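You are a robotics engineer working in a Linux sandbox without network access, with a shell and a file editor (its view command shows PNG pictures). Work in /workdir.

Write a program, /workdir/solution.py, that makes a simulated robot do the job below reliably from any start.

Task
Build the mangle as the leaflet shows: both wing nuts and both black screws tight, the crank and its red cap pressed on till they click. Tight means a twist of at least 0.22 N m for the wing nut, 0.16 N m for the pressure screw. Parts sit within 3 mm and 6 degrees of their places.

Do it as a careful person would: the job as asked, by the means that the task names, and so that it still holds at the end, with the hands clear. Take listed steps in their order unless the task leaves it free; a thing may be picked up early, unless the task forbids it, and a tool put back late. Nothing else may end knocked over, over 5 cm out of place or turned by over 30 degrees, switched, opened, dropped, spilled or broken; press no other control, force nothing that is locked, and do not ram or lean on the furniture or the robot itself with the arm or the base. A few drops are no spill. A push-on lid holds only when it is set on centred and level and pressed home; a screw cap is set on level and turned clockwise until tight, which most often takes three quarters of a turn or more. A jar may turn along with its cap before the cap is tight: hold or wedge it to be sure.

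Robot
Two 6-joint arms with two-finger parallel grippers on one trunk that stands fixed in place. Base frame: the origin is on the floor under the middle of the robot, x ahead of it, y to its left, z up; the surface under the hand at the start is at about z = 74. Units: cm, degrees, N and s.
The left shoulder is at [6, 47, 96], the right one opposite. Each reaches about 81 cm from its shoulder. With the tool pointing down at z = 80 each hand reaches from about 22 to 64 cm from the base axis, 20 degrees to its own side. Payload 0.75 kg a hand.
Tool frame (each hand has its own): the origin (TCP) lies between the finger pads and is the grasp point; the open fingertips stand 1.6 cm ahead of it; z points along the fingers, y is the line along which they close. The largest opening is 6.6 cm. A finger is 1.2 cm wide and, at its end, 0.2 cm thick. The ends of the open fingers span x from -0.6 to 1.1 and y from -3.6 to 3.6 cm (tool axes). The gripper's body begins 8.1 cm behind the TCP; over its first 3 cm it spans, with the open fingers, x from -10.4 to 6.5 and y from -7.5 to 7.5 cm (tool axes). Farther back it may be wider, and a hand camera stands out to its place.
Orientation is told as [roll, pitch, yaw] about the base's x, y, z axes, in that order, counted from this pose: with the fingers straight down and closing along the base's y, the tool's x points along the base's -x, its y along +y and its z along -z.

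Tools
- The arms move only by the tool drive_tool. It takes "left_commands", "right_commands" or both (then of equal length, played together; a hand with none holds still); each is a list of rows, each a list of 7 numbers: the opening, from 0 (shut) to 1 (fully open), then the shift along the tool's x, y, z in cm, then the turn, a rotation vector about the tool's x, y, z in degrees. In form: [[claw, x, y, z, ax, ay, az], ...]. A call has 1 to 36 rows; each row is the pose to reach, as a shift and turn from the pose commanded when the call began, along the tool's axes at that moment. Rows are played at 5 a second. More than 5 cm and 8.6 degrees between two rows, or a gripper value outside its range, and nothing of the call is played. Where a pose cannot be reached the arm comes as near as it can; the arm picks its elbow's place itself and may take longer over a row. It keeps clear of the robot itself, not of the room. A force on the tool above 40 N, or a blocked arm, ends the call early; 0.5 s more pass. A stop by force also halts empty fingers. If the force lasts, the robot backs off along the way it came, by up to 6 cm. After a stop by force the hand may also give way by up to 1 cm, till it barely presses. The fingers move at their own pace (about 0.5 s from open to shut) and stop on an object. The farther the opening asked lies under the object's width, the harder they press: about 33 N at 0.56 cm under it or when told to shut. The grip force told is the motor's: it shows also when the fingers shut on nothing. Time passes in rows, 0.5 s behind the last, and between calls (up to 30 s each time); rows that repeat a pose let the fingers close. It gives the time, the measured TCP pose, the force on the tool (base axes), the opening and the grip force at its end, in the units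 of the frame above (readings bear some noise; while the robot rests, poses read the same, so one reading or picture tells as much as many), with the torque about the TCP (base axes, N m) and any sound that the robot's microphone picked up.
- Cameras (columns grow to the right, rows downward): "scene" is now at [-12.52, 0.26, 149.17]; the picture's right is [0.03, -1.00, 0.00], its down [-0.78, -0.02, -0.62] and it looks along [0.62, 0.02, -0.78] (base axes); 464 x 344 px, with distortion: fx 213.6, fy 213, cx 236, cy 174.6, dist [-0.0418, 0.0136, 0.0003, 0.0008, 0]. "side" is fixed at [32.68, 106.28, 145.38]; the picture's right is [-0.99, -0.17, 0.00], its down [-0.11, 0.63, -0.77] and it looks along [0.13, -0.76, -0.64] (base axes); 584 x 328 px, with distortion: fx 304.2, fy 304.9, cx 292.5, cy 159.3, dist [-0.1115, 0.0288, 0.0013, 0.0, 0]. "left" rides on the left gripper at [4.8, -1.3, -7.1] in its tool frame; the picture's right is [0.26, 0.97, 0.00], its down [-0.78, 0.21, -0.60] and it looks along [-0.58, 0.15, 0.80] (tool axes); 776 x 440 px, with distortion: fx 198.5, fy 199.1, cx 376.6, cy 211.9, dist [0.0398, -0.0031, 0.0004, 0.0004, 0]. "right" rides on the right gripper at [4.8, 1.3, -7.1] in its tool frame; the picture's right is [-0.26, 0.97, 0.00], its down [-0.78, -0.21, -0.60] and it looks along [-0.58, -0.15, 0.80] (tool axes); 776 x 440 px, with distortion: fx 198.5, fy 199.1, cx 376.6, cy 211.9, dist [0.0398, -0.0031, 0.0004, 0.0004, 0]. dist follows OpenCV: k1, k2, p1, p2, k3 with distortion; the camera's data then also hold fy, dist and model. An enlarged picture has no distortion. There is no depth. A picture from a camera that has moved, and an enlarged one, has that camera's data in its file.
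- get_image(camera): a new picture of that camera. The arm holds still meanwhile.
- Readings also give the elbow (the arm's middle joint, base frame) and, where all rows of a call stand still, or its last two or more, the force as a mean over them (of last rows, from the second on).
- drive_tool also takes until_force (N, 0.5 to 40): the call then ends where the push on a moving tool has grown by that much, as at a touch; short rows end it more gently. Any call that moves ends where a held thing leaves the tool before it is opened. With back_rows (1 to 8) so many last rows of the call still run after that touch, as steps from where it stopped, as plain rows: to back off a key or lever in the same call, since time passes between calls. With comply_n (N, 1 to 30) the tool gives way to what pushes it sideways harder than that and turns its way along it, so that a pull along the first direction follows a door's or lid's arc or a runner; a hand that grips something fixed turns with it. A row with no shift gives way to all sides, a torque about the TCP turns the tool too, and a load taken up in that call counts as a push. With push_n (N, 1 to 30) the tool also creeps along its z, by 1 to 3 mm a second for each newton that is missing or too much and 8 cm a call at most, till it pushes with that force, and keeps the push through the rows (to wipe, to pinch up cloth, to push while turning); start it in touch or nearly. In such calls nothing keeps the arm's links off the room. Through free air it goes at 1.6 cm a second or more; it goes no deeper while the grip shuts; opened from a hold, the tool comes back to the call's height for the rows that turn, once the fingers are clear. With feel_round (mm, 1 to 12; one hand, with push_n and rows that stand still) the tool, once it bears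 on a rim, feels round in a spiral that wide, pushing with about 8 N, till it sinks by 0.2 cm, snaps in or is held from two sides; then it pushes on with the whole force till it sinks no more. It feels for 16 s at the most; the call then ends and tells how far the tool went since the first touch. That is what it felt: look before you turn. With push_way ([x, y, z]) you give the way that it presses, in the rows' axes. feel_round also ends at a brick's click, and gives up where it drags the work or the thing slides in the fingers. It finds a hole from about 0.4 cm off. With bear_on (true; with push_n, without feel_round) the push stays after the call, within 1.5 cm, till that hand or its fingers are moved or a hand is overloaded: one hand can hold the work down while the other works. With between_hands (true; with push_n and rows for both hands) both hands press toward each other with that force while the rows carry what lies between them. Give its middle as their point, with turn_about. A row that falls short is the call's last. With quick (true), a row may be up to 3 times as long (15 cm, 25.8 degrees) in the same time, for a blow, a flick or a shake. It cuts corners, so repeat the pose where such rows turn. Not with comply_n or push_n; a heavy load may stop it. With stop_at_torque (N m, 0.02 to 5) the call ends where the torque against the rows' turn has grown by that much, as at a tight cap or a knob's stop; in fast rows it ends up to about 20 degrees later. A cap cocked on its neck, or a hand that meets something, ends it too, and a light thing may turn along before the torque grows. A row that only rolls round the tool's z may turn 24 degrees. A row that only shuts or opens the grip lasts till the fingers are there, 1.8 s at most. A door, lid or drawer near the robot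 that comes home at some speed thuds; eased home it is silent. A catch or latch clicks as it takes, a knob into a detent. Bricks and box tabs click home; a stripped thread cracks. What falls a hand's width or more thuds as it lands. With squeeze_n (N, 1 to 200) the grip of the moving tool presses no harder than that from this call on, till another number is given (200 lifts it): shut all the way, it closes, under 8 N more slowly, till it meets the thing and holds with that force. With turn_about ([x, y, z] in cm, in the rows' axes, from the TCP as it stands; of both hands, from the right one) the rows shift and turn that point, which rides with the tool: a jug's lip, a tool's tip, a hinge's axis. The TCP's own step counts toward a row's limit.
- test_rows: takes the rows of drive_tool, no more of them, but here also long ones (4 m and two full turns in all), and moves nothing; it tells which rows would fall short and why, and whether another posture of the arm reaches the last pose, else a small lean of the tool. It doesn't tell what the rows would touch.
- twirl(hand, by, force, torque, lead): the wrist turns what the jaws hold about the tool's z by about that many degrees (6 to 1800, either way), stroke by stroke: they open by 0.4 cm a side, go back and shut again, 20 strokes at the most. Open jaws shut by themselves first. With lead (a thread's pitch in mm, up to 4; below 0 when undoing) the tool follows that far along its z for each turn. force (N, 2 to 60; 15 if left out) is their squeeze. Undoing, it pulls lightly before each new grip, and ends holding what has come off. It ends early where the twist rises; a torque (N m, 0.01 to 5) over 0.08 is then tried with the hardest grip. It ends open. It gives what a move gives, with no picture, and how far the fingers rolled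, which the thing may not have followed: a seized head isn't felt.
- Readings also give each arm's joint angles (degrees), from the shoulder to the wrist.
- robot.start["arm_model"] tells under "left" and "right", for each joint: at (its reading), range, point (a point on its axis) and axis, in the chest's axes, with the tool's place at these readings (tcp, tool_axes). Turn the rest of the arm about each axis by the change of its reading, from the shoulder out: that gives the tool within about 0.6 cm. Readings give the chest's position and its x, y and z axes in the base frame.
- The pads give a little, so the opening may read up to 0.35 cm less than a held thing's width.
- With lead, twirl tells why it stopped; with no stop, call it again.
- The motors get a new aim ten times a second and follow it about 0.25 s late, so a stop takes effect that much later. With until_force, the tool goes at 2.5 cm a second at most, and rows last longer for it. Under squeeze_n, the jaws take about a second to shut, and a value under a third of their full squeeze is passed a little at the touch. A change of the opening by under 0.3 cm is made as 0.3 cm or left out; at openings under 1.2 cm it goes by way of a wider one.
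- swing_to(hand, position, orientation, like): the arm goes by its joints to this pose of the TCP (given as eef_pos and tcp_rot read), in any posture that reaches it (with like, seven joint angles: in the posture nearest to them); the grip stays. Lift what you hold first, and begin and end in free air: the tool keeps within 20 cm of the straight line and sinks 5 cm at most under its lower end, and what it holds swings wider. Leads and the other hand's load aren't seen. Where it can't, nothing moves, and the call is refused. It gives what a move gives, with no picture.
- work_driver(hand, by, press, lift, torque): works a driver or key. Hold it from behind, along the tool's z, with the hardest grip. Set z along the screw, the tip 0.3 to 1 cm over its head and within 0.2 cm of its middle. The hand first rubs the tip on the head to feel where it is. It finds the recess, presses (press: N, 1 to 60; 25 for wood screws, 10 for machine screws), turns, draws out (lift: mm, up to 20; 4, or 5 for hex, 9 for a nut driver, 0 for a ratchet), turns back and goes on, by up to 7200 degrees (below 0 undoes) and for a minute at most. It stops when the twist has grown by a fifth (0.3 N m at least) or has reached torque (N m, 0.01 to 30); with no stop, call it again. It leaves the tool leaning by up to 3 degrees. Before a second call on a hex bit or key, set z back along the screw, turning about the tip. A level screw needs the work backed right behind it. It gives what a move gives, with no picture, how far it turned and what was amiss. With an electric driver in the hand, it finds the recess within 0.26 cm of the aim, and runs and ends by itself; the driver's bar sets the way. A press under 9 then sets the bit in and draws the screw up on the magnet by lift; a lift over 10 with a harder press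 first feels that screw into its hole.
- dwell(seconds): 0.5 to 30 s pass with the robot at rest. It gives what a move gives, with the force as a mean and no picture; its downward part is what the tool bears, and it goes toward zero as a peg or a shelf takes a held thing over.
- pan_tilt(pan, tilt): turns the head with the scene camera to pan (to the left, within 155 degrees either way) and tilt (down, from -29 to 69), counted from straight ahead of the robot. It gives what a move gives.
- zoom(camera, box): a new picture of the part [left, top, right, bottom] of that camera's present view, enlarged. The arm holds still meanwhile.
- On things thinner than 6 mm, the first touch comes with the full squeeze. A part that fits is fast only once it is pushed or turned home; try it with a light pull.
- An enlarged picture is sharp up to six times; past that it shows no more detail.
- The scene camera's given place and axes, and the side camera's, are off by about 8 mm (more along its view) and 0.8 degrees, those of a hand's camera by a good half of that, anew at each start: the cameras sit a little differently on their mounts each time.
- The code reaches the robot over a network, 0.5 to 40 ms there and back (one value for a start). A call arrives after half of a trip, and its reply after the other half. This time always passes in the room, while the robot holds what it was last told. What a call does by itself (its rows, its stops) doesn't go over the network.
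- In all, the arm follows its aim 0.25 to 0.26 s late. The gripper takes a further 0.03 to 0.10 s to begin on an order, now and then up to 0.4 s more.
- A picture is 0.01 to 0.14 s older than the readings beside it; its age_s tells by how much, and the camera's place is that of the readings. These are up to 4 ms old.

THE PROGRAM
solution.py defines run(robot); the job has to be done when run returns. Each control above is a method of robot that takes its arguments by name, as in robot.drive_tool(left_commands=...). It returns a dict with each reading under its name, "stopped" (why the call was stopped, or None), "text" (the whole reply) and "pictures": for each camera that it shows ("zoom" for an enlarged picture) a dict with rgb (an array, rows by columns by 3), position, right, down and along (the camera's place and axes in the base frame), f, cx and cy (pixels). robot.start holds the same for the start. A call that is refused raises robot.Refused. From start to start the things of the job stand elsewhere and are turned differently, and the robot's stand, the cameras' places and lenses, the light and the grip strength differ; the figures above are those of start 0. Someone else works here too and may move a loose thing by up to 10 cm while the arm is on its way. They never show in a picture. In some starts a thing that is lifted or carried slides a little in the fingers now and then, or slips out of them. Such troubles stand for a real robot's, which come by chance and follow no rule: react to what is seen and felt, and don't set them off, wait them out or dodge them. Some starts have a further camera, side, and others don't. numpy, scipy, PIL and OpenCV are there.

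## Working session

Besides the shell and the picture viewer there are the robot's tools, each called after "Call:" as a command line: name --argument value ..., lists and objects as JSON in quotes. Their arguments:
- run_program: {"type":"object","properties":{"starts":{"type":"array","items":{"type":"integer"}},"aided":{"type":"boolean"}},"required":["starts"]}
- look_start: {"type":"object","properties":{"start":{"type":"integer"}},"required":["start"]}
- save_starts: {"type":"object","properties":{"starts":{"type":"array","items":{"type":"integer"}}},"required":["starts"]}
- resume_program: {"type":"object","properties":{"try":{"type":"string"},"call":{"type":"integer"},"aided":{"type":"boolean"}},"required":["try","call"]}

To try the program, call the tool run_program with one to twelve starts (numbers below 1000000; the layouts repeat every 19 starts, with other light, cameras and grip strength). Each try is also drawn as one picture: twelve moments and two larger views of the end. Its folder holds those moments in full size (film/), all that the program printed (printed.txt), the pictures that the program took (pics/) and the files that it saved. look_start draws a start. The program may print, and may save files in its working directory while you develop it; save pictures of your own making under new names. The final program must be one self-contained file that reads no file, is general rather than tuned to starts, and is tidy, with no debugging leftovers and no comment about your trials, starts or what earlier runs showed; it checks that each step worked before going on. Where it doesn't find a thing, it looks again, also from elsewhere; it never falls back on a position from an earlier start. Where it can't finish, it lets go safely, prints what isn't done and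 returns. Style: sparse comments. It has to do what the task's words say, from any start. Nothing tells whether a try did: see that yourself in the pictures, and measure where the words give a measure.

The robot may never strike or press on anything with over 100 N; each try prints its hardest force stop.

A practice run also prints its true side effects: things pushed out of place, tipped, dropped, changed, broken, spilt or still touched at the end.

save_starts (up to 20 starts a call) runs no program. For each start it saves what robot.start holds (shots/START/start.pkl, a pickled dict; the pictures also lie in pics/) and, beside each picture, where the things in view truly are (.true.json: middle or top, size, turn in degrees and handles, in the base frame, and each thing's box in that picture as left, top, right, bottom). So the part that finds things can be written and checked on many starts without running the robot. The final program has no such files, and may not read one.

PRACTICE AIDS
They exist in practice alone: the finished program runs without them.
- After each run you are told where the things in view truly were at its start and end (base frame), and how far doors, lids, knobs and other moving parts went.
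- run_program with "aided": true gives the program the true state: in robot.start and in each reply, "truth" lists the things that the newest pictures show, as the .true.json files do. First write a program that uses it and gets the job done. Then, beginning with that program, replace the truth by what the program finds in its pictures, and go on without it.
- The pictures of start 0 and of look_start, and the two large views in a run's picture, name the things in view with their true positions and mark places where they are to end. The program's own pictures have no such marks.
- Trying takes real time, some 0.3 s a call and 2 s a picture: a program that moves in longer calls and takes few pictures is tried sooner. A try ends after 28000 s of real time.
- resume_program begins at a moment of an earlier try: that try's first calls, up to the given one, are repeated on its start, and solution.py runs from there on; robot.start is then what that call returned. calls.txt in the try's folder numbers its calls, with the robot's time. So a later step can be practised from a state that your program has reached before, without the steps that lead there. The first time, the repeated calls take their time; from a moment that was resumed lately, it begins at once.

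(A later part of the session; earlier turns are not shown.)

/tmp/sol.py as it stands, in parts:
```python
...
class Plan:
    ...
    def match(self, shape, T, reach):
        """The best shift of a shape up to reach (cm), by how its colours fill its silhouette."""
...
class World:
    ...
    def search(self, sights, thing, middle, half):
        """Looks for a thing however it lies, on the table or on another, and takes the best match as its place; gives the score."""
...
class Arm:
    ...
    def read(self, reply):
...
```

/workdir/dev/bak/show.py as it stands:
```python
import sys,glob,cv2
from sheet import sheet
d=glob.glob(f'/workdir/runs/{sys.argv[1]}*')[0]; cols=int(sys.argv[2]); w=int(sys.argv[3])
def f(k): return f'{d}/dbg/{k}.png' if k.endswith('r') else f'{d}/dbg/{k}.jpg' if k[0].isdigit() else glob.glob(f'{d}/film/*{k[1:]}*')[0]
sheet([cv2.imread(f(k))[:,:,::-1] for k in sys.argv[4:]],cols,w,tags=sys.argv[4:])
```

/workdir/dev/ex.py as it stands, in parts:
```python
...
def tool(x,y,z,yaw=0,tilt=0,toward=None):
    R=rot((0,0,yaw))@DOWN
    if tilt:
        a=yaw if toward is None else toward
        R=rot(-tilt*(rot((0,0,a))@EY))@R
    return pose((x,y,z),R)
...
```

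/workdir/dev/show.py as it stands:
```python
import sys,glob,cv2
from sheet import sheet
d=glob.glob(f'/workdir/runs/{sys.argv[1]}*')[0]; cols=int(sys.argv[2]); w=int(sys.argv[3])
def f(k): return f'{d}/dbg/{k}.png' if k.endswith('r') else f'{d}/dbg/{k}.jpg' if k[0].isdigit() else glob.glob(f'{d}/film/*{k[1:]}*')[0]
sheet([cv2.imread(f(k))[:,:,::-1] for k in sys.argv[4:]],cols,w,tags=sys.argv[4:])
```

```bash
cd /workdir/dev; ./lg 080_start218 "saved put_screws" | cut -c1-165 | head -150
```

```text
[872 1231s] === saved put_screws at call 872
[872 1231s] shift cap by left to [38. -2.] -30 lean 24 tilt 0 to 0 span 2.1 2.1
[875 1237s] spot cap 0.91 edges 0.93 <147>
[882 1244s] take cap left miss [0.08 0.09 0.14 0.09 -0.05 -0.38] opening 2.05 settle [0.27, 0.16, 0.12]
[885 1248s] holds cap 0.76 [-0.02 -0.01 -0.02 0. -0.18 0. ] 0.77 [-0.01 -0.02 -0.01 -0.18 -0.94 0.13] <148>
[889 1253s] fetch board lean 0 height 0.2
[891 1260s] locate 0.50 n 553 fix [-0.09 -0.02 -0.02 -0.1 -0.14 0.09] <149>
[893 1266s] spot board 0.91 edges 0.89 <150>
[900 1273s] take board left miss [-0.02 0.27 -0.15 -0.2 -0.2 -0.06] opening 5.7 settle [0.21, 0.45, 0.39, 0.17]
 [902] drive_tool stopped=stopped in row 12 (left hand): the held thing left the tool; the commanded pose is now the measured one heard=thud
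[902 1278s] recover board near [50.83 62.42 74. ]
[906 1282s] search board 0.59 [55.45 52.7 74.97] [-0. -0. -1.]
[910 1290s] search board 0.64 [55.76 53.04 75.7 ] [-0. 0. 1.] [(151, 1.0, 1.7), (150, 1.0, 1.7), (131, -1.0, 1.0), (130, -1.0, 1.0), (129, -1.0, 2.7)] <151>
[910 1290s] search board 0.64 [55.76 53.04 75.7 ] [-0. 0. 1.] [(151, 1.0, 1.7), (150, 1.0, 1.7), (131, -1.0, 1.0), (130, -1.0, 1.0), (129, -1.0, 2.7)] <152>
[912 1297s] side 34.969487083233126 [(0.07, 501), (0.08, 500)] <153>
[914 1303s] side None [(0.3, 230), (0.33, 186)] <154>
[914 1303s] search perch [55.55 52.91 76.63] [-0.11 -0.14 -0.98] <155>
[917 1312s] drag board left [3.5 -6.06 0. ] 0 lean 0 [0.26 0.18 -0.54] f [-4.5 0.5 0.8]
[922 1319s] search board 0.49 [55.62 52.28 75.7 ] [0. 0. 1.] [(50, 1.0, 1.7), (47, -1.0, 2.7), (9, 1.0, 0.0), (8, 1.0, 1.7), (8, 1.0, 0.0)] <156>
[922 1319s] search board 0.49 [55.62 52.28 75.7 ] [0. 0. 1.] [(50, 1.0, 1.7), (47, -1.0, 2.7), (9, 1.0, 0.0), (8, 1.0, 1.7), (8, 1.0, 0.0)] <157>
[924 1328s] side 37.34960136666848 [(0.09, 476), (0.08, 492)] <158>
[926 1333s] side None [(0.34, 227), (0.34, 218)] <159>
[926 1333s] search perch [55.78 52.81 76.73] [-0.09 -0.29 -0.95] <160>
[929 1342s] drag board left [3.5 -6.06 0. ] 0 lean 0 [0.19 0.01 -0.67] f [-4.7 0.5 1.6]
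[934 1350s] search board 0.49 [54.12 51.72 75.7 ] [0. -0. 1.] [(52, 1.0, 1.7), (52, -1.0, 1.0), (49, -1.0, 2.7), (32, 1.0, 0.0), (10, 1.0, 0.0)] <161>
[934 1350s] search board 0.49 [54.12 51.72 75.7 ] [0. -0. 1.] [(52, 1.0, 1.7), (52, -1.0, 1.0), (49, -1.0, 2.7), (32, 1.0, 0.0), (10, 1.0, 0.0)] <162>
[936 1358s] side 38.98967174312197 [(0.09, 392), (0.09, 356)] <163>
[938 1363s] side None [(0.43, 248), (0.43, 238)] <164>
[938 1363s] search perch [55.89 52.77 76.64] [-0.09 -0.28 -0.96] <165>
[941 1372s] drag board left [3.5 -6.06 0. ] 0 lean 0 [0.07 0.1 -0.64] f [-4.1 1.1 2. ]
[946 1379s] search board 0.48 [57.26 52.36 75.7 ] [-0. 0. 1.] [(47, 1.0, 1.7), (16, 1.0, 1.7), (16, 1.0, 0.0), (13, -1.0, 2.7), (13, -1.0, 1.0)] <166>
[946 1379s] search board 0.48 [57.26 52.36 75.7 ] [-0. 0. 1.] [(47, 1.0, 1.7), (16, 1.0, 1.7), (16, 1.0, 0.0), (13, -1.0, 2.7), (13, -1.0, 1.0)] <167>
[948 1387s] side 41.333084175807706 [(0.07, 340), (0.07, 329)] <168>
[950 1390s] side None [(0.27, 202), (0.28, 191)] <169>
[950 1390s] search perch [56.15 52.75 76.61] [-0.1 -0.28 -0.96] <170>
[953 1400s] drag board left [3.5 -6.06 0. ] 0 lean 0 [0.15 0.08 -0.6 ] f [-4.2 -1.3 0.7]
[958 1407s] search board 0.41 [59.96 52.37 74. ] [0. -0. 1.] [(32, 1.0, 0.0), (15, 1.0, 1.7), (15, -1.0, 2.7), (15, -1.0, 1.0), (13, 1.0, 0.0)] <171>
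[958 1407s] search board 0.41 [59.96 52.37 74. ] [0. -0. 1.] [(32, 1.0, 0.0), (15, 1.0, 1.7), (15, -1.0, 2.7), (15, -1.0, 1.0), (13, 1.0, 0.0)] <172>
[960 1415s] side 39.93575596878958 [(0.07, 214), (0.08, 205)] <173>
[962 1420s] side None [(0.24, 225), (0.25, 215)] <174>
[962 1420s] search perch [56.42 52.68 76.6 ] [-0.1 -0.27 -0.96] <175>
[965 1431s] drag board left [1.22 -6.89 0. ] 0 lean 0 [0.16 0.36 -0.31] f [-3.1 0.5 2.6]
[970 1440s] search board 0.67 [56.41 49.02 75.7 ] [0. 0. 1.] [(197, 1.0, 1.7), (197, 1.0, 1.7), (180, -1.0, 2.7), (171, -1.0, 2.7), (165, 1.0, 0.0)] <176>
[970 1440s] search board 0.67 [56.41 49.02 75.7 ] [0. 0. 1.] [(197, 1.0, 1.7), (197, 1.0, 1.7), (180, -1.0, 2.7), (171, -1.0, 2.7), (165, 1.0, 0.0)] <177>
[972 1448s] side 28.67885330692268 [(0.13, 375), (0.36, 356)] <178>
[972 1448s] search perch [56.41 49.02 76.67] [-0. 0. -1.] <179>
[975 1463s] drag board left [1.22 -6.89 0. ] 0 lean 20 [0.45 0.37 -0.17] f [-3.2 0.8 2.9]
[980 1476s] search board 0.69 [57.04 44.99 75.7 ] [-0. -0. 1.] [(195, 1.0, 1.7), (193, 1.0, 1.7), (176, -1.0, 2.7), (175, -1.0, 2.7), (147, -1.0, 1.0)] <180>
[980 1476s] search board 0.69 [57.04 44.99 75.7 ] [-0. -0. 1.] [(195, 1.0, 1.7), (193, 1.0, 1.7), (176, -1.0, 2.7), (175, -1.0, 2.7), (147, -1.0, 1.0)] <181>
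[982 1483s] side 27.920530229903815 [(0.06, 113), (0.06, 105)] <182>
[982 1483s] search perch [57.04 44.99 76.67] [0. -0. -1.] <183>
[986 1497s] drag board left [6.58 -2.39 0. ] 0 lean 40 [0.1 -0.03 -0.41] f [-5.7 -0.6 0.8]
[991 1506s] search board 0.70 [59.02 44.01 75.7 ] [-0. -0. 1.] [(232, 1.0, 1.7), (228, 1.0, 1.7), (214, -1.0, 2.7), (212, -1.0, 2.7), (200, -1.0, 1.0)] <184>
[991 1506s] search board 0.70 [59.02 44.01 75.7 ] [-0. -0. 1.] [(232, 1.0, 1.7), (228, 1.0, 1.7), (214, -1.0, 2.7), (212, -1.0, 2.7), (200, -1.0, 1.0)] <185>
[993 1515s] side 33.160002968404704 [(0.0, 15), (0.0, 15)] <186>
[993 1515s] search perch [59.75 44.06 76.39] [-0.11 -0.01 -0.99] <187>
[997 1530s] drag board left [-6.58 2.39 0. ] 0 lean 40 [0.45 -0.3 0.15] f [6.4 -0.1 3.4]
[1002 1540s] search board 0.69 [53.69 46.28 75.7 ] [-0. 0. 1.] [(228, 1.0, 1.7), (203, 1.0, 1.7), (187, -1.0, 2.7), (176, 1.0, 0.0), (173, -1.0, 1.0)] <188>
[1002 1540s] search board 0.69 [53.69 46.28 75.7 ] [-0. 0. 1.] [(228, 1.0, 1.7), (203, 1.0, 1.7), (187, -1.0, 2.7), (176, 1.0, 0.0), (173, -1.0, 1.0)] <189>
[1004 1548s] side 33.10279468639269 [(0.13, 141), (0.14, 134)] <190>
[1004 1548s] search perch [53.54 46.17 76.48] [-0.12 -0.03 -0.99] <191>
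[1007 1561s] drag board left [-7. 0. 0.] 0 lean 40 [0.7 0.01 0.06] f [5. 0.3 2.9]
[1012 1571s] search board 0.72 [46.59 46.58 76.67] [-0. -0. -1.] [(257, -1.0, 2.7), (250, -1.0, 2.7), (238, 1.0, 1.7), (231, 1.0, 1.7), (193, -1.0, 1.0)] <192>
[1012 1571s] search board 0.72 [46.59 46.58 76.67] [-0. -0. -1.] [(257, -1.0, 2.7), (250, -1.0, 2.7), (238, 1.0, 1.7), (231, 1.0, 1.7), (193, -1.0, 1.0)] <193>
[1014 1577s] side None [(0.22, 175), (0.2, 163)] <194>
[1016 1581s] side 34.618276221292604 [(0.09, 319), (0.1, 294)] <195>
[1016 1581s] search perch [46.88 46.38 76.34] [-0.1 -0.02 -0.99] <196>
[1020 1595s] drag board left [7. 0. 0.] 0 lean 40 [0.18 0.09 -0.18] f [-5.8 -0.6 6.1]
[1025 1606s] search board 0.77 [53.4 46.57 74.97] [-0. -0. -1.] [(347, -1.0, 1.0), (344, -1.0, 1.0), (341, -1.0, 2.7), (338, -1.0, 2.7), (330, 1.0, 1.7)] <197>
[1025 1606s] search board 0.77 [53.4 46.57 74.97] [-0. -0. -1.] [(347, -1.0, 1.0), (344, -1.0, 1.0), (341, -1.0, 2.7), (338, -1.0, 2.7), (330, 1.0, 1.7)] <198>
[1028 1617s] side 31.096412183797867 [(0.07, 171), (0.06, 163)] <199>
[1028 1617s] search perch [53.39 46.51 76.12] [-0.08 -0.04 -1. ] <200>
[1031 1630s] drag board left [6.58 -2.39 0. ] 0 lean 40 [-0.03 0.03 -0.55] f [-3.3 -1. 1.4]
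[1036 1640s] search board 0.72 [55.52 46.18 74. ] [0. 0. 1.] [(262, 1.0, 0.0), (253, -1.0, 1.0), (244, 1.0, 1.7), (244, 1.0, 1.7), (205, 1.0, 0.0)] <201>
[1036 1640s] search board 0.72 [55.52 46.18 74. ] [0. 0. 1.] [(262, 1.0, 0.0), (253, -1.0, 1.0), (244, 1.0, 1.7), (244, 1.0, 1.7), (205, 1.0, 0.0)] <202>
[1038 1648s] side 31.57253798013958 [(0.04, 196), (0.05, 187)] <203>
[1038 1648s] search perch [55.52 46.18 74.97] [-0. 0. -1.] <204>
[1038 1648s] shift board by left to [31. 63.] 90 lean 0 tilt 180 to 180 span 5.8 5.8
[1040 1657s] spot board 0.67 edges 0.70 <205>
[1046 1662s] take board left miss [-0.1 0.07 -0.11 -0.06 0.18 -0.34] opening 5.78 settle [0.12, 0.09]
[1049 1667s] holds board 0.70 [-0. 0.02 -0.12 -0.62 -0.06 0.1 ] 0.79 [-0.25 -0.06 -0.11 -2.89 0.66 -0.17] <206>
[1054 1672s] overturn left [31. 63. 74.]
[1056 1679s] spot board 0.66 edges 0.54 <207>
[1062 1685s] take board left miss [0.12 0.07 -0.03 -0.31 0.13 -0.07] opening 3.69 settle [0.28, 0.07]
[1065 1693s] holds board 0.16 [0. -0.12 -0.01 1.05 0.56 -0.66] 0.25 [0.12 -0.12 -0.46 0.23 12.05 1.35] <208>
 [1068] drive_tool stopped=stopped in row 11 (left hand): the held thing left the tool; the commanded pose is now the measured one heard=None
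[1068 1699s] recover board near [33.01 68.64 74. ]
[1072 1706s] search board 0.64 [30.81 63.35 74. ] [0. 0. 1.]
[1076 1713s] search board 0.79 [30.71 63.07 74. ] [0. 0. 1.] [(431, 1.0, 0.0), (424, 1.0, 0.0), (366, -1.0, 1.0), (363, -1.0, 1.0)] <209>
[1076 1713s] search board 0.79 [30.71 63.07 74. ] [0. 0. 1.] [(431, 1.0, 0.0), (424, 1.0, 0.0), (366, -1.0, 1.0), (363, -1.0, 1.0)] <210>
[1078 1716s] side None [(0.13, 342), (0.12, 323)] <211>
[1080 1722s] side -119.06073433097903 [(0.57, 289), (0.47, 272)] <212>
[1080 1722s] shift board by left to [31. 63.] -90 lean 0 tilt 0 to 0 span 5.8 5.8
[1082 1730s] spot board 0.68 edges 0.53 <213>
[1090 1738s] take board left miss [-0.1 -0.14 -0.14 -0.27 -0. -0.03] opening 5.74 settle [0.23, 0.24, 0.16, 0.11]
 [1091] drive_tool stopped=stopped in row 2 (left hand): the held thing left the tool; the commanded pose is now the measured one heard=None
[1091 1740s] recover board near [33.03 66.26 74. ]
[1095 1744s] search board 0.72 [30.88 63.5 74. ] [0. 0. 1.]
[1099 1751s] search board 0.79 [31.28 63.69 74. ] [0. 0. 1.] [(442, 1.0, 0.0), (441, 1.0, 0.0), (330, -1.0, 1.0), (329, -1.0, 1.0)] <214>
[1099 1751s] search board 0.79 [31.28 63.69 74. ] [0. 0. 1.] [(442, 1.0, 0.0), (441, 1.0, 0.0), (330, -1.0, 1.0), (329, -1.0, 1.0)] <215>
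[1101 1754s] side None [(0.37, 207), (0.48, 185)] <216>
[1103 1760s] side -109.69631332572047 [(0.18, 287), (0.48, 265)] <217>
[1103 1760s] overturn left [31. 64.5 74. ]
[1105 1767s] spot board 0.72 edges 0.64 <218>
[1114 1776s] take board left miss [0.08 0.14 0.15 -0.24 0.35 -0.54] opening 3.72 settle [0.35, 0.11, 0.26, 0.21]
[1117 1784s] holds board 0.53 [-0. -0.07 -0.07 -0.36 -1.17 0.59] 0.76 [-0.47 0.01 0.27 -0.92 3.6 -1.24] <219>
[1126 1800s] search board 0.79 [31.5 63.92 74.97] [-0. 0. -1.] [(385, -1.0, 1.0), (382, -1.0, 1.0), (287, 1.0, 0.0), (285, 1.0, 0.0)] <220>
[1126 1800s] search board 0.79 [31.5 63.92 74.97] [-0. 0. -1.] [(385, -1.0, 1.0), (382, -1.0, 1.0), (287, 1.0, 0.0), (285, 1.0, 0.0)] <221>
[1128 1807s] side -119.86461367811361 [(0.53, 286), (0.58, 267)] <222>
[1131 1818s] side 122.06290335519134 [(0.02, 353), (0.02, 319)] <223>
[1131 1818s] overturn left [31. 64.5 74. ]
[1134 1827s] spot board 0.65 edges 0.54 <224>
[1139 1833s] take board left miss [-0.04 -0.05 0.1 -0.12 0.08 -0.05] opening 3.65 settle [0.34, 0.04]
[1142 1840s] holds board 0.18 [0. -0.12 -0.02 0.92 0.45 -0.62] 0.23 [0.41 -0.13 -0.18 1.32 -1.74 0.18] <225>
 [1145] drive_tool stopped=stopped in row 11 (left hand): the held thing left the tool; the commanded pose is now the measured one heard=None
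[1145 1847s] recover board near [32.88 70.21 74. ]
[1149 1854s] search board 0.68 [31.12 66.23 74. ] [-0. -0. 1.]
[1153 1860s] search board 0.80 [31.58 66.42 74. ] [0. 0. 1.] [(370, 1.0, 0.0), (359, -1.0, 1.0), (357, -1.0, 1.0), (354, 1.0, 0.0)] <226>
[1153 1860s] search board 0.80 [31.58 66.42 74. ] [0. 0. 1.] [(370, 1.0, 0.0), (359, -1.0, 1.0), (357, -1.0, 1.0), (354, 1.0, 0.0)] <227>
[1155 1866s] side 125.09418491210366 [(0.03, 337), (0.02, 316)] <228>
[1158 1877s] side -116.83332815204338 [(0.17, 289), (0.5, 267)] <229>
[1158 1877s] overturn left [31. 66. 74.]
[1160 1882s] spot board 0.76 edges 0.67 <230>
[1165 1887s] take board left miss [-0.06 -0.09 0.03 0.03 -0.07 0.15] opening 3.72 settle [0.25, 0.04]
[1168 1895s] holds board 0.31 [0. -0.07 -0.01 -0.1 1.52 -0.1 ] 0.62 [0.53 -0.06 -0.72 -0.25 -3.81 0.07] <231>
 [1171] drive_tool stopped=stopped in row 10 (left hand): the held thing left the tool; the commanded pose is now the measured one heard=None
[1171 1901s] recover board near [32.8 71.66 74. ]
[1175 1908s] search board 0.64 [31.37 65.86 74.97] [-0. 0. -1.]
[1179 1914s] search board 0.78 [31.73 65.94 74.97] [-0. -0. -1.] [(312, -1.0, 1.0), (311, -1.0, 1.0), (229, 1.0, 0.0), (225, 1.0, 0.0)] <232>
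[1179 1914s] search board 0.78 [31.73 65.94 74.97] [-0. -0. -1.] [(312, -1.0, 1.0), (311, -1.0, 1.0), (229, 1.0, 0.0), (225, 1.0, 0.0)] <233>
[1181 1922s] side -120.2833792380666 [(0.32, 283), (0.59, 262)] <234>
[1184 1932s] side 121.64413779523835 [(0.03, 342), (0.04, 322)] <235>
[1184 1932s] overturn left [31. 66. 74.]
[1186 1938s] spot board 0.78 edges 0.70 <236>
[1192 1944s] take board left miss [0.03 -0.03 0.08 0.18 -0.08 0.23] opening 3.72 settle [0.12, 0.07]
[1195 1951s] holds board 0.17 [0. 0.03 0.07 -0.08 0.38 -0.12] 0.49 [-0.06 -0. 0.47 1.21 -6.71 0.32] <237>
[1204 1967s] search board 0.81 [30.95 66.29 74.97] [-0. 0. -1.] [(377, -1.0, 1.0), (374, 1.0, 0.0), (374, 1.0, 0.0), (373, -1.0, 1.0)] <238>
[1204 1967s] search board 0.81 [30.95 66.29 74.97] [-0. 0. -1.] [(377, -1.0, 1.0), (374, 1.0, 0.0), (374, 1.0, 0.0), (373, -1.0, 1.0)] <239>
[1206 1975s] side -120.52271215038985 [(0.6, 290), (0.49, 272)] <240>
[1209 1985s] side 121.4048048829151 [(0.04, 352), (0.12, 313)] <241>
[1209 1985s] fetch board lean 0 height 0.2
[1212 1996s] locate 0.39 n 497 fix [0.11 -0.01 0.01 0.1 0.01 -0.33] <242>
[1215 2005s] spot board 0.66 edges 0.50 <243>
[1220 2011s] take board left miss [0.01 0.02 -0.01 0.15 -0.09 -0.09] opening 5.74 settle [0.19, 0.04]
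 [1221] drive_tool stopped=stopped in row 2 (left hand): the held thing left the tool; the commanded pose is now the measured one heard=None
[1221 2012s] recover board near [33.19 66.95 74. ]
[1225 2016s] search board 0.73 [30.81 66.24 74. ] [-0. -0. 1.]
[1229 2022s] search board 0.80 [31.3 66.43 74. ] [-0. 0. 1.] [(380, 1.0, 0.0), (373, 1.0, 0.0), (361, -1.0, 1.0), (360, -1.0, 1.0)] <244>
[1229 2022s] search board 0.80 [31.3 66.43 74. ] [-0. 0. 1.] [(380, 1.0, 0.0), (373, 1.0, 0.0), (361, -1.0, 1.0), (360, -1.0, 1.0)] <245>
[1231 2028s] side 125.50678447420393 [(0.03, 339), (0.03, 322)] <246>
```

```bash
cd /workdir/dev; cat > t83.py <<'E'
import re,glob,collections
takes=collections.Counter(); slips=collections.Counter()
for d in sorted(glob.glob('/workdir/runs/07[2-9]*')+glob.glob('/workdir/runs/08*')):
    try: L=open(d+'/log.txt').read().split('\n')
    except: continue
    last=None; out=[]; n=0
    for l in L:
        m=re.match(r'\[(\d+) (\d+)s\] take (.*?) (left|right) .*opening ([\d.]+)',l)
        if m: last=m; n+=1; takes[m[3]]+=1
        if 'tow ' in l: last=None
        m=re.match(r'\s*\[(\d+)\] drive_tool stopped=stopped in row (\d+).*left the tool.*heard=(.*)',l)
        if m and last: out.append(f'{last[3][:6]}#{n}+{int(m[1])-int(last[1])}r{m[2]}{"T" if "thud" in m[3] else ""}'); slips[last[3]]+=1
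    print(d[14:],n,*out)
print({k:(slips[k],v) for k,v in takes.items()})
E
python t83.py; ./lg 080_start222 "saved put_screws" | cut -c1-150 | head -34;  ./lg 080_start209 "saved put_red" | cut -c1-150 | tail -32
```

```text
072_start20 28
072_start21 29 board#28+2r11T
072_start23 34 screw#22+1r2 screw#23+1r2 crank#28+2r1 crank#29+2r3 crank#30+2r1
072_start24 31 screw#30+1r2 screw#31+2r1
073_start1 6
073_start2 6
073_start4 6
073_start5 6
073_start6 8 board#4+2r6
073_start8 6
074_start25 29
074_start27 26
074_start29 17 top ba#17+34r3
074_start32 33 top ba#1+2r6T button#20+2r7T
074_start33 28 board#28+2r30
074_start40 42 button#18+1r2 board#28+2r13T
074_start43 35 pan#3+2r4
075_start0 9
075_start14 19 board#14+1r2 board#17+2r11
075_start3 14 brass #5+1r2
075_start4 8
075_start7 13 board#10+7r6T board#13+2r17
075_start9 14 brass #6+2r4 board#14+6r2
076_start35 29
076_start36 31 red be#9+1r2 spring#13+2r8T
076_start37 29
076_start48 36 blue r#7+2r4 wing n#19+2r5 wing n#20+17r1
076_start52 35 pan#3+2r25T button#17+2r7T top ba#22+2r8T
076_start59 35 blue r#8+1r2 button#16+2r5T wing n#23+2r6T
076_start71 33 pan#3+2r6 pan#5+4r6 spring#15+2r30T
078_start100 4
078_start101 5
078_start102 5
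078_start103 3
078_start104 4
078_start106 3
078_start119 4
078_start138 5
079_start195 36
079_start196 29
079_start197 28 screw#28+2r2
079_start198 28
079_start199 27
079_start201 26
079_start202 26
079_start207 28 spring#13+1r2 top ba#17+2r5 wing n#19+129r7
080_start209 17 spring#17+2r5T
080_start210 28 board#24+2r4
080_start212 32
080_start216 33
080_start218 39 spring#11+2r7T board#26+2r12T board#28+6r11 board#29+1r2 board#31+6r11 board#32+6r10 board#34+1r2 board#35+6r11 board#36+6r10 board#37+2r1
080_start221 39 brass #5+2r19T
080_start222 33 red be#9+2r1 wing n#23+2r21T wing n#24+19r1 board#30+2r25T
080_start223 31 red be#12+2r1 crank#27+2r1
{'top bar': (4, 84), 'pan': (4, 118), 'brass bearing': (3, 110), 'drive roller': (0, 41), 'blue roller': (2, 42), 'red bearing': (3, 108), 'spring': (5, 136), 'button': (4, 104), 'wing nut': (6, 137), 'screw': (5, 80), 'board': (20, 145), 'crank': (4, 42), 'cap': (0, 41)}
[949 1355s] === saved put_screws at call 949
[949 1355s] fetch board lean 0 height 0.2
[952 1358s] locate 0.50 n 578 fix [0.1 0.07 0.08 -0.2 -0.04 0.24] <167>
[954 1364s] spot board 0.90 edges 0.87 <168>
[959 1369s] take board left miss [0.03 -0.03 0.04 0.11 0.12 -0.06] opening 5.72 settle [0.15, 0.06]
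 [961] drive_tool stopped=stopped in row 25 (left hand): the held thing left the tool; the commanded pose is now the measured one heard=thud
[961 1377s] recover board near [53.09 26.88 74. ]
[965 1382s] search board 0.50 [52.96 22.36 75.7 ] [0. -0. 1.]
[969 1390s] search board 0.53 [52.4 23.09 75.7 ] [-0. -0. 1.] [(49, 1.0, 1.7), (47, -1.0, 2.7), (45, 1.0, 0.0), (31, 1.0, 7.7), (29, -1.0, 8.7)] <169>
[969 1390s] search board 0.53 [52.4 23.09 75.7 ] [-0. -0. 1.] [(49, 1.0, 1.7), (47, -1.0, 2.7), (45, 1.0, 0.0), (31, 1.0, 7.7), (29, -1.0, 8.7)] <170>
[971 1396s] side -104.89599057115647 [(0.04, 331), (0.24, 308)] <171>
[973 1404s] side 13.176496364696542 [(0.0, 0), (0.0, 0)] <172>
[973 1404s] search perch [51.05 22.32 78.97] [-0.04 -0.11 -0.99] <173>
[976 1414s] drag board left [7. 0. 0.] -0.35 lean 0 [-0.14 0.07 -0.79] f [-5.6 2.3 0.2]
[981 1420s] search board 0.56 [52.48 22.58 75.7 ] [-0. -0. 1.] [(47, 1.0, 1.7), (43, -1.0, 2.7), (41, 1.0, 0.0), (39, -1.0, 1.0), (24, -1.0, 8.7)] <17
[981 1420s] search board 0.56 [52.48 22.58 75.7 ] [-0. -0. 1.] [(47, 1.0, 1.7), (43, -1.0, 2.7), (41, 1.0, 0.0), (39, -1.0, 1.0), (24, -1.0, 8.7)] <17
[983 1425s] side -106.53572474298028 [(0.02, 337), (0.26, 313)] <176>
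[985 1432s] side 11.536762192872748 [(0.0, 0), (0.0, 0)] <177>
[985 1432s] search perch [51.18 22.07 78.86] [-0.05 -0.1 -0.99] <178>
[988 1444s] drag board left [7. 0. 0.] -0.35 lean 0 [-0.17 -0.16 -0.79] f [-5. 2.5 1.2]
[993 1452s] search board 0.56 [52.75 22.21 75.7 ] [-0. -0. 1.] [(46, 1.0, 1.7), (43, 1.0, 0.0), (43, -1.0, 2.7), (41, -1.0, 1.0), (32, -1.0, 1.0)] <17
[993 1452s] search board 0.56 [52.75 22.21 75.7 ] [-0. -0. 1.] [(46, 1.0, 1.7), (43, 1.0, 0.0), (43, -1.0, 2.7), (41, -1.0, 1.0), (32, -1.0, 1.0)] <18
[995 1458s] side -108.42637094981629 [(0.27, 327), (0.28, 310)] <181>
[997 1465s] side 9.64611598603674 [(0.0, 0), (0.0, 0)] <182>
[997 1465s] search perch [51.4 21.76 78.91] [-0.05 -0.09 -0.99] <183>
[1000 1474s] drag board left [7. 0. 0.] 0 lean 0 [-0.13 0.05 -0.94] f [-5.3 2.2 -0.1]
[1005 1481s] search board 0.52 [55.66 20.76 74. ] [-0. 0. 1.] [(55, 1.0, 0.0), (54, 1.0, 1.7), (52, -1.0, 1.0), (49, -1.0, 2.7), (45, 1.0, 1.7)] <184>
[1005 1481s] search board 0.52 [55.66 20.76 74. ] [-0. 0. 1.] [(55, 1.0, 0.0), (54, 1.0, 1.7), (52, -1.0, 1.0), (49, -1.0, 2.7), (45, 1.0, 1.7)] <185>
[1007 1488s] side 7.505625720650452 [(0.0, 0), (0.0, 0)] <186>
[1007 1488s] search perch [54.61 21.72 72.9 ] [-0.1 0.57 -0.81] <187>
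[1010 1498s] drag board left [7. 0. 0.] -0.35 lean 20 [-0.89 -1.72 -0.13] f [-16.3 1.5 15.4]
[1015 1504s] search board 0.41 [53.45 27.72 74. ] [-0. 0. 1.] [(17, 1.0, 0.0), (17, -1.0, 1.0), (14, 1.0, 1.7), (13, -1.0, 2.7)] <188>
[1015 1504s] search board 0.41 [53.45 27.72 74. ] [-0. 0. 1.] [(17, 1.0, 0.0), (17, -1.0, 1.0), (14, 1.0, 1.7), (13, -1.0, 2.7)] <189>
[1015 1504s] search perch [53.45 27.72 74.97] [0. 0. -1.] <190>
[396 543s] shift spring by right to [31. -3.] 0 lean 0 tilt 0 to 0 span 1.9 1.9
[399 549s] spot spring 0.66 edges 0.57 <85>
[403 552s] take spring right miss [0.1 0.01 0.08 0.04 0.23 -0.34] opening 2.51 settle [0.16, 0.06]
[405 555s] shift spring by right to [31. -3.] 0 lean 0 tilt 0 to 0 span 1.9 1.9
[407 556s] spot spring 0.66 edges 0.58 <86>
[412 562s] take spring right miss [-0.06 -0.08 0.03 0.13 0.1 0.03] opening 1.91 settle [0.18, 0.16, 0.04]
[415 564s] holds spring 0.60 [-0.02 0. -0.02 0.3 -0.22 0.01] 0.62 [0. 0.01 -0.05 0.7 -0.8 0.03] <87>
[419 568s] fetch spring lean 0 height 0.0
[422 577s] spot spring 0.63 edges 0.54 <88>
[428 582s] take spring left miss [-0.16 -0.02 -0.27 -0.12 -0.5 0.12] opening 1.91 settle [0.3, 0.23, 0.17, 0.06]
 [430] drive_tool stopped=stopped in row 5 (left hand): the held thing left the tool; the commanded pose is now the measured one heard=thud, thud
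[430 585s] recover spring near [31.47 -5.14 74. ]
 [431] drive_tool stopped=None heard=thud
[434 589s] search spring 0.00 [31.47 -5.14 74. ] [0. 0. 1.]
[436 593s] search spring 0.41 [26.39 -19.52 74.97] [-1. -0. -0.]
[440 598s] search spring 0.00 [26.39 -19.52 74.97] [-1. -0. -0.] [] <89>
[440 598s] search spring 0.00 [26.39 -19.52 74.97] [-1. -0. -0.] [] <90>
[458 624s] search spring 0.46 [70.79 0.05 74.97] [-1. -0. -0.]
[460 626s] search spring 0.00 [70.79 0.05 74.97] [-1. -0. -0.] [] <91>
[462 631s] search spring 0.00 [70.79 0.05 74.97] [-1. -0. -0.]
[462 631s] search spring 0.00 [70.79 0.05 74.97] [-1. -0. -0.]
[464 633s] search spring 0.00 [70.79 0.05 74.97] [-1. -0. -0.]
[464 633s] search spring 0.00 [70.79 0.05 74.97] [-1. -0. -0.]
[466 641s] search spring 0.00 [70.79 0.05 74.97] [-1. -0. -0.]
[468 646s] search spring 0.00 [70.79 0.05 74.97] [-1. -0. -0.]
 File "solution.py", line 10, in run
 job.py", line 455, in put_springs
 job.py", line 436, in put_pair
 job.py", line 246, in fit
 hands.py", line 567, in persist
 hands.py", line 745, in regain
world.Trouble: lost the spring
```

```bash
cd /workdir/dev; ./lg 080_start221 "saved put_cap" | grep -E "button|caged|back" | cut -c1-110 | head -70
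```

```text
[1270 1806s] button -1 0.61 n 146 -0.40 [3.51 -2.67 0. ] <216>
[1274 1816s] button 1 0.57 n 156 0.34 [-4.82 2.8 0. ] <218>
[1282 1832s] caged -1 left 3 [-0.15 0.24 0.12] f [0.5 1.2 5. ]
[1283 1834s] caged -1 left 7 [-0.25 0.07 -0.14] f [1. 1.1 2.7]
[1288 1838s] button -1 0.62 n 148 -0.38 [3.54 -2.64 0. ] <221>
[1292 1849s] button 1 0.55 n 162 0.32 [-4.94 2.8 0. ] <223>
[1300 1864s] caged -1 left 3 [-0.17 0.2 0.11] f [0.3 2.8 5.7]
[1301 1866s] caged -1 left 7 [-0.18 0.14 0.12] f [1.2 1.8 9.8]
[1306 1870s] button -1 0.60 n 149 -0.36 [3.36 -2.63 0. ] <226>
[1310 1881s] button 1 0.55 n 160 0.33 [-5.27 2.91 0. ] <228>
[1318 1897s] caged -1 left 3 [-0.19 0.26 0.11] f [1. 1.8 6.5]
[1319 1898s] caged -1 left 7 [-0.21 0.25 0.09] f [3.4 -0.1 10.9]
[1324 1902s] button -1 0.63 n 148 -0.38 [3.41 -2.61 0. ] <231>
[1328 1913s] button 1 0.54 n 158 0.33 [-4.91 2.85 0. ] <233>
[1336 1929s] caged -1 left 3 [-0.14 0.14 0.12] f [-1.1 4.1 6.3]
[1337 1930s] caged -1 left 7 [-0.16 0.13 0.11] f [2. 2.9 11.2]
[1342 1934s] button -1 0.62 n 149 -0.38 [3.59 -2.59 0. ] <236>
[1346 1945s] button 1 0.57 n 160 0.33 [-4.83 2.84 0. ] <238>
[1354 1961s] caged -1 left 3 [-0.15 0.01 0.1 ] f [-1.8 2.6 5.2]
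[1355 1962s] caged -1 left 7 [-0.15 0.01 0.1 ] f [-1.1 2.3 10.8]
[1360 1966s] button -1 0.61 n 148 -0.37 [3.2 -2.55 0. ] <241>
[1364 1977s] button 1 0.54 n 162 0.32 [-4.74 2.68 0. ] <243>
[1372 1993s] caged -1 left 3 [-0.17 0.27 0.12] f [2. 1.8 5.4]
[1373 1994s] caged -1 left 7 [-0.17 0.26 0.11] f [1.8 1.7 9.6]
[1378 1999s] button -1 0.62 n 148 -0.37 [3.6 -2.73 0. ] <246>
[1382 2010s] button 1 0.55 n 160 0.32 [-5.04 2.86 0. ] <248>
[1390 2025s] caged -1 left 3 [-0.2 0.3 0.12] f [0.1 2.5 5.9]
[1391 2026s] caged -1 left 7 [-0.2 0.31 0.11] f [0.5 3. 11.4]
[1396 2031s] button -1 0.63 n 147 -0.38 [3.62 -2.68 0. ] <251>
[1400 2042s] button 1 0.54 n 162 0.32 [-5.04 2.88 0. ] <253>
[1408 2058s] caged -1 left 3 [-0.18 0.27 0.1 ] f [0.5 4. 9.7]
[1409 2059s] caged -1 left 7 [-0.2 0.26 0.1 ] f [0.3 2.3 12.4]
[1414 2063s] button -1 0.60 n 159 -0.34 [3.32 -2.56 0. ] <256>
[1418 2074s] button 1 0.55 n 160 0.33 [-4.95 2.92 0. ] <258>
[1426 2090s] caged -1 left 3 [-0.15 0.15 0.11] f [-0.1 2.2 5.1]
[1427 2091s] caged -1 left 7 [-0.17 0.16 0.1 ] f [0.5 0.2 10.1]
[1432 2095s] button -1 0.61 n 157 -0.34 [3.76 -2.8 0. ] <261>
[1436 2106s] button 1 0.54 n 162 0.32 [-4.95 2.97 0. ] <263>
[1444 2122s] caged -1 left 3 [-0.19 0.12 0.11] f [0.7 3.4 6.4]
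[1445 2123s] caged -1 left 7 [-0.21 0.11 0.1 ] f [1.6 2. 10.2]
[1450 2127s] button -1 0.62 n 152 -0.37 [3.88 -2.83 0. ] <266>
[1454 2138s] button 1 0.54 n 162 0.32 [-4.86 2.73 0. ] <268>
[1462 2154s] caged -1 left 3 [-0.16 0.13 0.12] f [-0.8 2.2 7.4]
[1463 2156s] caged -1 left 7 [-0.17 0.14 0.11] f [-0.5 3.2 12.1]
[1468 2160s] button -1 0.63 n 147 -0.37 [3.41 -2.59 0. ] <271>
[1472 2170s] button 1 0.54 n 162 0.31 [-5.02 2.83 0. ] <273>
[1481 2187s] caged -1 left 3 [-0.18 0.21 0.11] f [0.7 0.8 4.2]
[1482 2188s] caged -1 left 7 [-0.23 0.09 -0.13] f [1.7 0.1 2.9]
[1487 2193s] button -1 0.70 n 172 -0.07 [0.54 -3.08 0. ] <276>
[1491 2204s] button 1 0.53 n 162 0.32 [-4.96 2.81 0. ] <278>
[1500 2220s] caged 0.15 1 0.3 [-0.07 -0.13 -0.13] o 3.86 6.1
[1505 2226s] button -1 0.59 n 154 -0.32 [3.78 -2.74 0. ] <281>
[1509 2237s] button 1 0.55 n 160 0.33 [-4.76 2.83 0. ] <283>
[1518 2248s] caged 1 right 3 [0.17 0.59 0.09] f [-1.1 -4.7 7.5]
[1519 2249s] caged 1 right 7 [0.17 0.58 0.07] f [-0.5 -2.8 8.7]
[1525 2260s] button -1 0.64 n 144 -0.39 [3.55 -2.57 0. ] <286>
[1529 2271s] button 1 0.54 n 160 0.33 [-4.68 2.86 0. ] <288>
[1537 2287s] caged -1 left 3 [-0.21 0.29 0.11] f [1. 2.5 5. ]
[1538 2288s] caged -1 left 7 [-0.32 0.11 -0.19] f [0.6 0.3 4.1]
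[1543 2293s] button -1 0.62 n 150 -0.38 [3.19 -2.48 0. ] <291>
[1547 2303s] button 1 0.55 n 162 0.32 [-4.89 2.83 0. ] <293>
[1555 2320s] caged -1 left 3 [-0.17 0.2 0.1 ] f [1.3 3.8 8.1]
[1556 2321s] caged -1 left 7 [-0.18 0.2 0.1 ] f [1.5 1.9 11.5]
[1561 2325s] button -1 0.61 n 147 -0.36 [3.54 -2.6 0. ] <296>
[1565 2336s] button 1 0.55 n 158 0.34 [-4.91 2.91 0. ] <298>
[1573 2351s] caged -1 left 3 [-0.17 0.23 0.13] f [0.3 2.8 6.8]
[1574 2353s] caged -1 left 7 [-0.18 0.22 0.11] f [0.4 3.6 12.5]
[1579 2357s] button -1 0.61 n 149 -0.37 [3.76 -2.62 0. ] <301>
[1583 2368s] button 1 0.56 n 160 0.33 [-4.87 2.87 0. ] <303>
[1591 2384s] caged -1 left 3 [-0.14 0.22 0.11] f [-0.2 3.6 5. ]
```

```bash
cd /workdir/dev; cat > t84.py <<'E'
import re,glob,sys
for d in sorted(sum((glob.glob('/workdir/runs/'+p) for p in sys.argv[1:]),[])):
    try: L=open(d+'/log.txt').read().split('\n')
    except: continue
    out=[]
    for l in L:
        m=re.search(r'\] button (-?1) [\d.]+ n \d+ (-?[\d.]+)',l)
        if m: out.append(('(' if m[1]=='-1' else '')+f'{float(m[2])*100:.0f}'+(')' if m[1]=='1' else ','))
        m=re.search(r'\] caged (-?1) (left|right) 7',l)
        if m: out.append(' P'+m[1]+' ')
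        m=re.search(r'\] caged (-?\d\.\d+) ',l)
        if m: out.append(' C'+m[1]+' ')
    if out: print(d[14:],''.join(out)[:330])
E
python t84.py '06*' '07*' '08*'; cat cage.py; ./lg 080_start221 | grep -E "seated (red|spring|button|blue)|turns|inspect (spring|button|blue|red)" | cut -c1-130; python show.py 080_start221 2 776 216 218 
```

```text
062_start7 (-12,-4)
062_start9 (-35, C-0.13 (18,19)
065_start11 (-35, C-0.13 (-34, C-0.16 (-33, C-0.19 (-34, C-0.20 (-35, C-0.20 (-34, C-0.20 (-36, C-0.20 (-35, C-0.20 (7,10)
065_start12 (-30, C-0.13 (19,11)
065_start15 (-30, C-0.13 (4,7)
065_start17 (-33, C-0.13 (-10,-36) C-0.16 (-2,-35) C-0.19 (1,-32) C-0.20 (-7,-36) C-0.20 (1,-37) C-0.20 (1,-38) C-0.20 (-23,-36) C-0.20 (3,-38) C-0.20 (-10,-37) C-0.20 
066_start17  C-0.10 (-32, C-0.10 (-33, C0.35 (-34, C-0.05 (-35, C-0.10 (-35, C-0.35 (-19, C0.05 (-36, C0.10 (-36, C0.35 (-35, C0.00 (-38, C-0.05 (-38, C-0.35 (-38, C0.00 (-37, C0.00 (-38, C0.00 (-37, C0.00 (-36,
067_start17 (-31, P-1 (-30, P-1 (-33, P-1 (-6,-35) P1 (-20,4)(-25, P-1 (-28, P-1 (-26, P-1 (-27, P-1 (-8,-38) P1 (-28, P-1 (-29, P-1 (-27,-36) P1 (-23,3)(-38, P-1 (-34, P-1 (-34, P-1 (-33, P-1 (-5,-36) P1 (-36, P-1 (-5,-37) P1 (-28, P-1 (-33, P-1 (1,-37) P1 
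068_start17 (-31,-36) C-0.15 (-32,-35) C-0.22 (-2,-37) P1 (-0,10)(-0,3)(-31,-30) C-0.15 (-34,-35) C-0.22 (-34,-35) C-0.29 (-35,-35) C-0.36 (-2,7)(13,27) P1 (7,25) C0.15 (-35,-37) C-0.15 (-37,-39) C-0.22 (-37,1) P-1 (-22,0) C-0.29 (-33,-38) C-0.36 (-19,-38) P1 (-18,2)(-36,-38) C-0.15 (-36,-39) C-0.22 (-36,-37) C-0.29 (-7,-8)
072_start20 (-36,-34) C-0.15 (-33,-33) C-0.22 (-34,-39) C-0.29 (-36,-13) P-1 (-20,-1)
072_start23 (-35,-40) C-0.15 (-32,-10) P-1 (-34,-38) C-0.22 (8,-25) P1 (12,5)
074_start25 (-14,-19)
074_start27 (-38,-38) C-0.15 (-30,-13) P-1 (-29,-34) C-0.22 (-6,-7)
074_start32 (-32,-33) C-0.15 (35,13) P-1 (35,12) C0.15 (-28,-1) P-1 (-31,2) C-0.15 (34,24) C0.15 (-26,-16) P-1 (-25,-14) C-0.15 (-34,-24) C-0.22 (35,21) C0.15 (-27,-21) C-0.15 (6,3)
074_start43 (-33,-35) C-0.15 (-31,-1) P-1 (-31,5) C-0.22 (-5,-2)
076_start35 (3,-24) P1 (10,-28) C-0.15 (23,-35) P1 (20,-35) P1 (21,-26) P1 (9,-30) C-0.22 (36,14) P-1 (26,9) C0.15 (26,-4) P-1 (23,-6)
076_start36 (2,-18)
076_start37 (-37,-30) C-0.15 (-38,-15) P-1 (-1,-35) C-0.22 (-38,-15) P-1 (6,-28) C-0.29 (-10,-10)
076_start48 (37,35) C0.15 (-26,-16) P-1 (-12,-4)
076_start52 (-35,-30) C-0.15 (-35,-5) P-1 (10,-35) C-0.22 (19,20)
076_start59 (31,34) C0.15 (35,34) C0.22 (36,34) C0.29 (36,34) C0.36 (34,15) P-1 (33,25) C0.40 (24,24) C0.40 (6,3)
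076_start71 (-31,-40) C-0.15 (-34,-37) C-0.22 (8,-17)
079_start195 (-36,-25) C-0.15 (-37,-2) P-1 (-35,-1) C-0.22 (-33,-8) P-1 (-36,-4) C-0.29 (24,14) P-1 (21,9) C0.15 (4,-0)
079_start196 (32,27) C0.15 (30,24) C0.22 (7,-12)
079_start198 (-32,-4) P-1 (-22,35) P1 (-30,5) C-0.15 (-34,24) P-1 (-36,14) C-0.22 (12,29) P1 (5,-32) C-0.29 (29,34) C0.15 (2,10)
079_start201 (-35,-29) C-0.15 (-8,-31) P1 (-8,-33) C-0.22 (-3,1)
079_start207 (-35,-30) C-0.15 (-35,-30) C-0.22 (4,-35) P1 (-33,-29) C-0.29 (-33,-30) C-0.36 (-3,-33) P1 (-35,-2) C-0.40 (3,4)
080_start210 (-34,-31) C-0.15 (-34,-31) C-0.22 (10,12)
080_start212 (-36,-35) C-0.15 (-31,-35) C-0.22 (-33,-6) P-1 (-32,-31) C-0.29 (27,9) P-1 (16,16)
080_start216 (-36,-35) C-0.15 (-33,-36) C-0.22 (-36,-37) C-0.29 (-38,-36) C-0.36 (-38,-38) C-0.40 (-11,-36) P1 (-15,-42) C-0.40 (-16,-5)
080_start221 (-40,34) P-1 (-38,32) P-1 (-36,33) P-1 (-38,33) P-1 (-38,33) P-1 (-37,32) P-1 (-37,32) P-1 (-38,32) P-1 (-34,33) P-1 (-34,32) P-1 (-37,32) P-1 (-37,31) P-1 (-7,32) C0.15 (-32,33) P1 (-39,33) P-1 (-38,32) P-1 (-36,34) P-1 (-37,33) P-1 
080_start223 (-36,-26) C-0.15 (-32,-33) C-0.22 (28,21) C0.15 (-35,-29) C-0.15 (-35,-33) C-0.22 (29,28) C0.15 (-35,2) P-1 (7,-28) C-0.15 (-33,10) P-1 (-36,15) P-1 (-2,-33) C-0.22 (30,33) C0.15 (-35,-25) C-0.15 (-35,-31) C-0.22 (0,4)
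from job import *
def cage(self, y, skew=0.0, squeeze=10):
        arm, frame, cage = self.left, self.world.frame, grasp(0, y, PRESS_Z + 0.55, skew, 4)
        self.use(arm)
        arm.travel(raised(frame.T @ cage, 9.5), 5.0)
        self.locate(arm)
        goal = frame.T @ cage
        arm.line(raised(goal, 1.0))
        arm.line(goal)
        arm.grip(0, squeeze)
        self.log(f'caged DISTURB {y}')
        arm.grip(5.0)
        arm.line(raised(goal, 9.5))
[413 592s] inspect blue roller 0.85 n 261 off [-0.29 -0.19 -0.07] [-0.07 -0.8 -0.04] of [0.85] <81>
[413 592s] seated blue roller 0.85 off 0.32
[457 646s] inspect red bearing 0.51 n 305 off [0.08 0.1 -0.16] [-2.66 -0.16 -0.27] of [0.51] <90>
[457 646s] seated red bearing 0.51 off 0.26
[505 706s] inspect red bearing 0.53 n 279 off [-0.03 -0.15 -0.22] [-0.24 -0.02 -0.65] of [0.53] <99>
[505 706s] seated red bearing 0.53 off 0.23
[551 766s] inspect spring 0.55 n 112 off [-0.09 -0.02 0.15] [-0.74 0.51 -0.02] of [0.55] <108>
[551 766s] seated spring 0.55 off 0.17
[597 822s] inspect spring 0.59 n 95 off [-0.03 -0.04 -0.07] [-0.04 -0.05 -0.07] of [0.59] <118>
[597 822s] seated spring 0.59 off 0.07
[638 883s] inspect button 0.58 n 195 off [0.05 0.28 0. ] [-1.79 0.35 -0.01] of [0.58] <127>
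[638 883s] seated button 0.58 off 0.33
[682 940s] inspect button 0.62 n 202 off [-0.06 0.14 -0.07] [-1.77 0.2 -0.01] of [0.62] <136>
[682 940s] seated button 0.62 off 0.18
[823 1155s] turns 6.17 True
[938 1337s] turns 6.12 True
[1035 1484s] turns 4.00 True
[1108 1594s] turns 4.05 True
```

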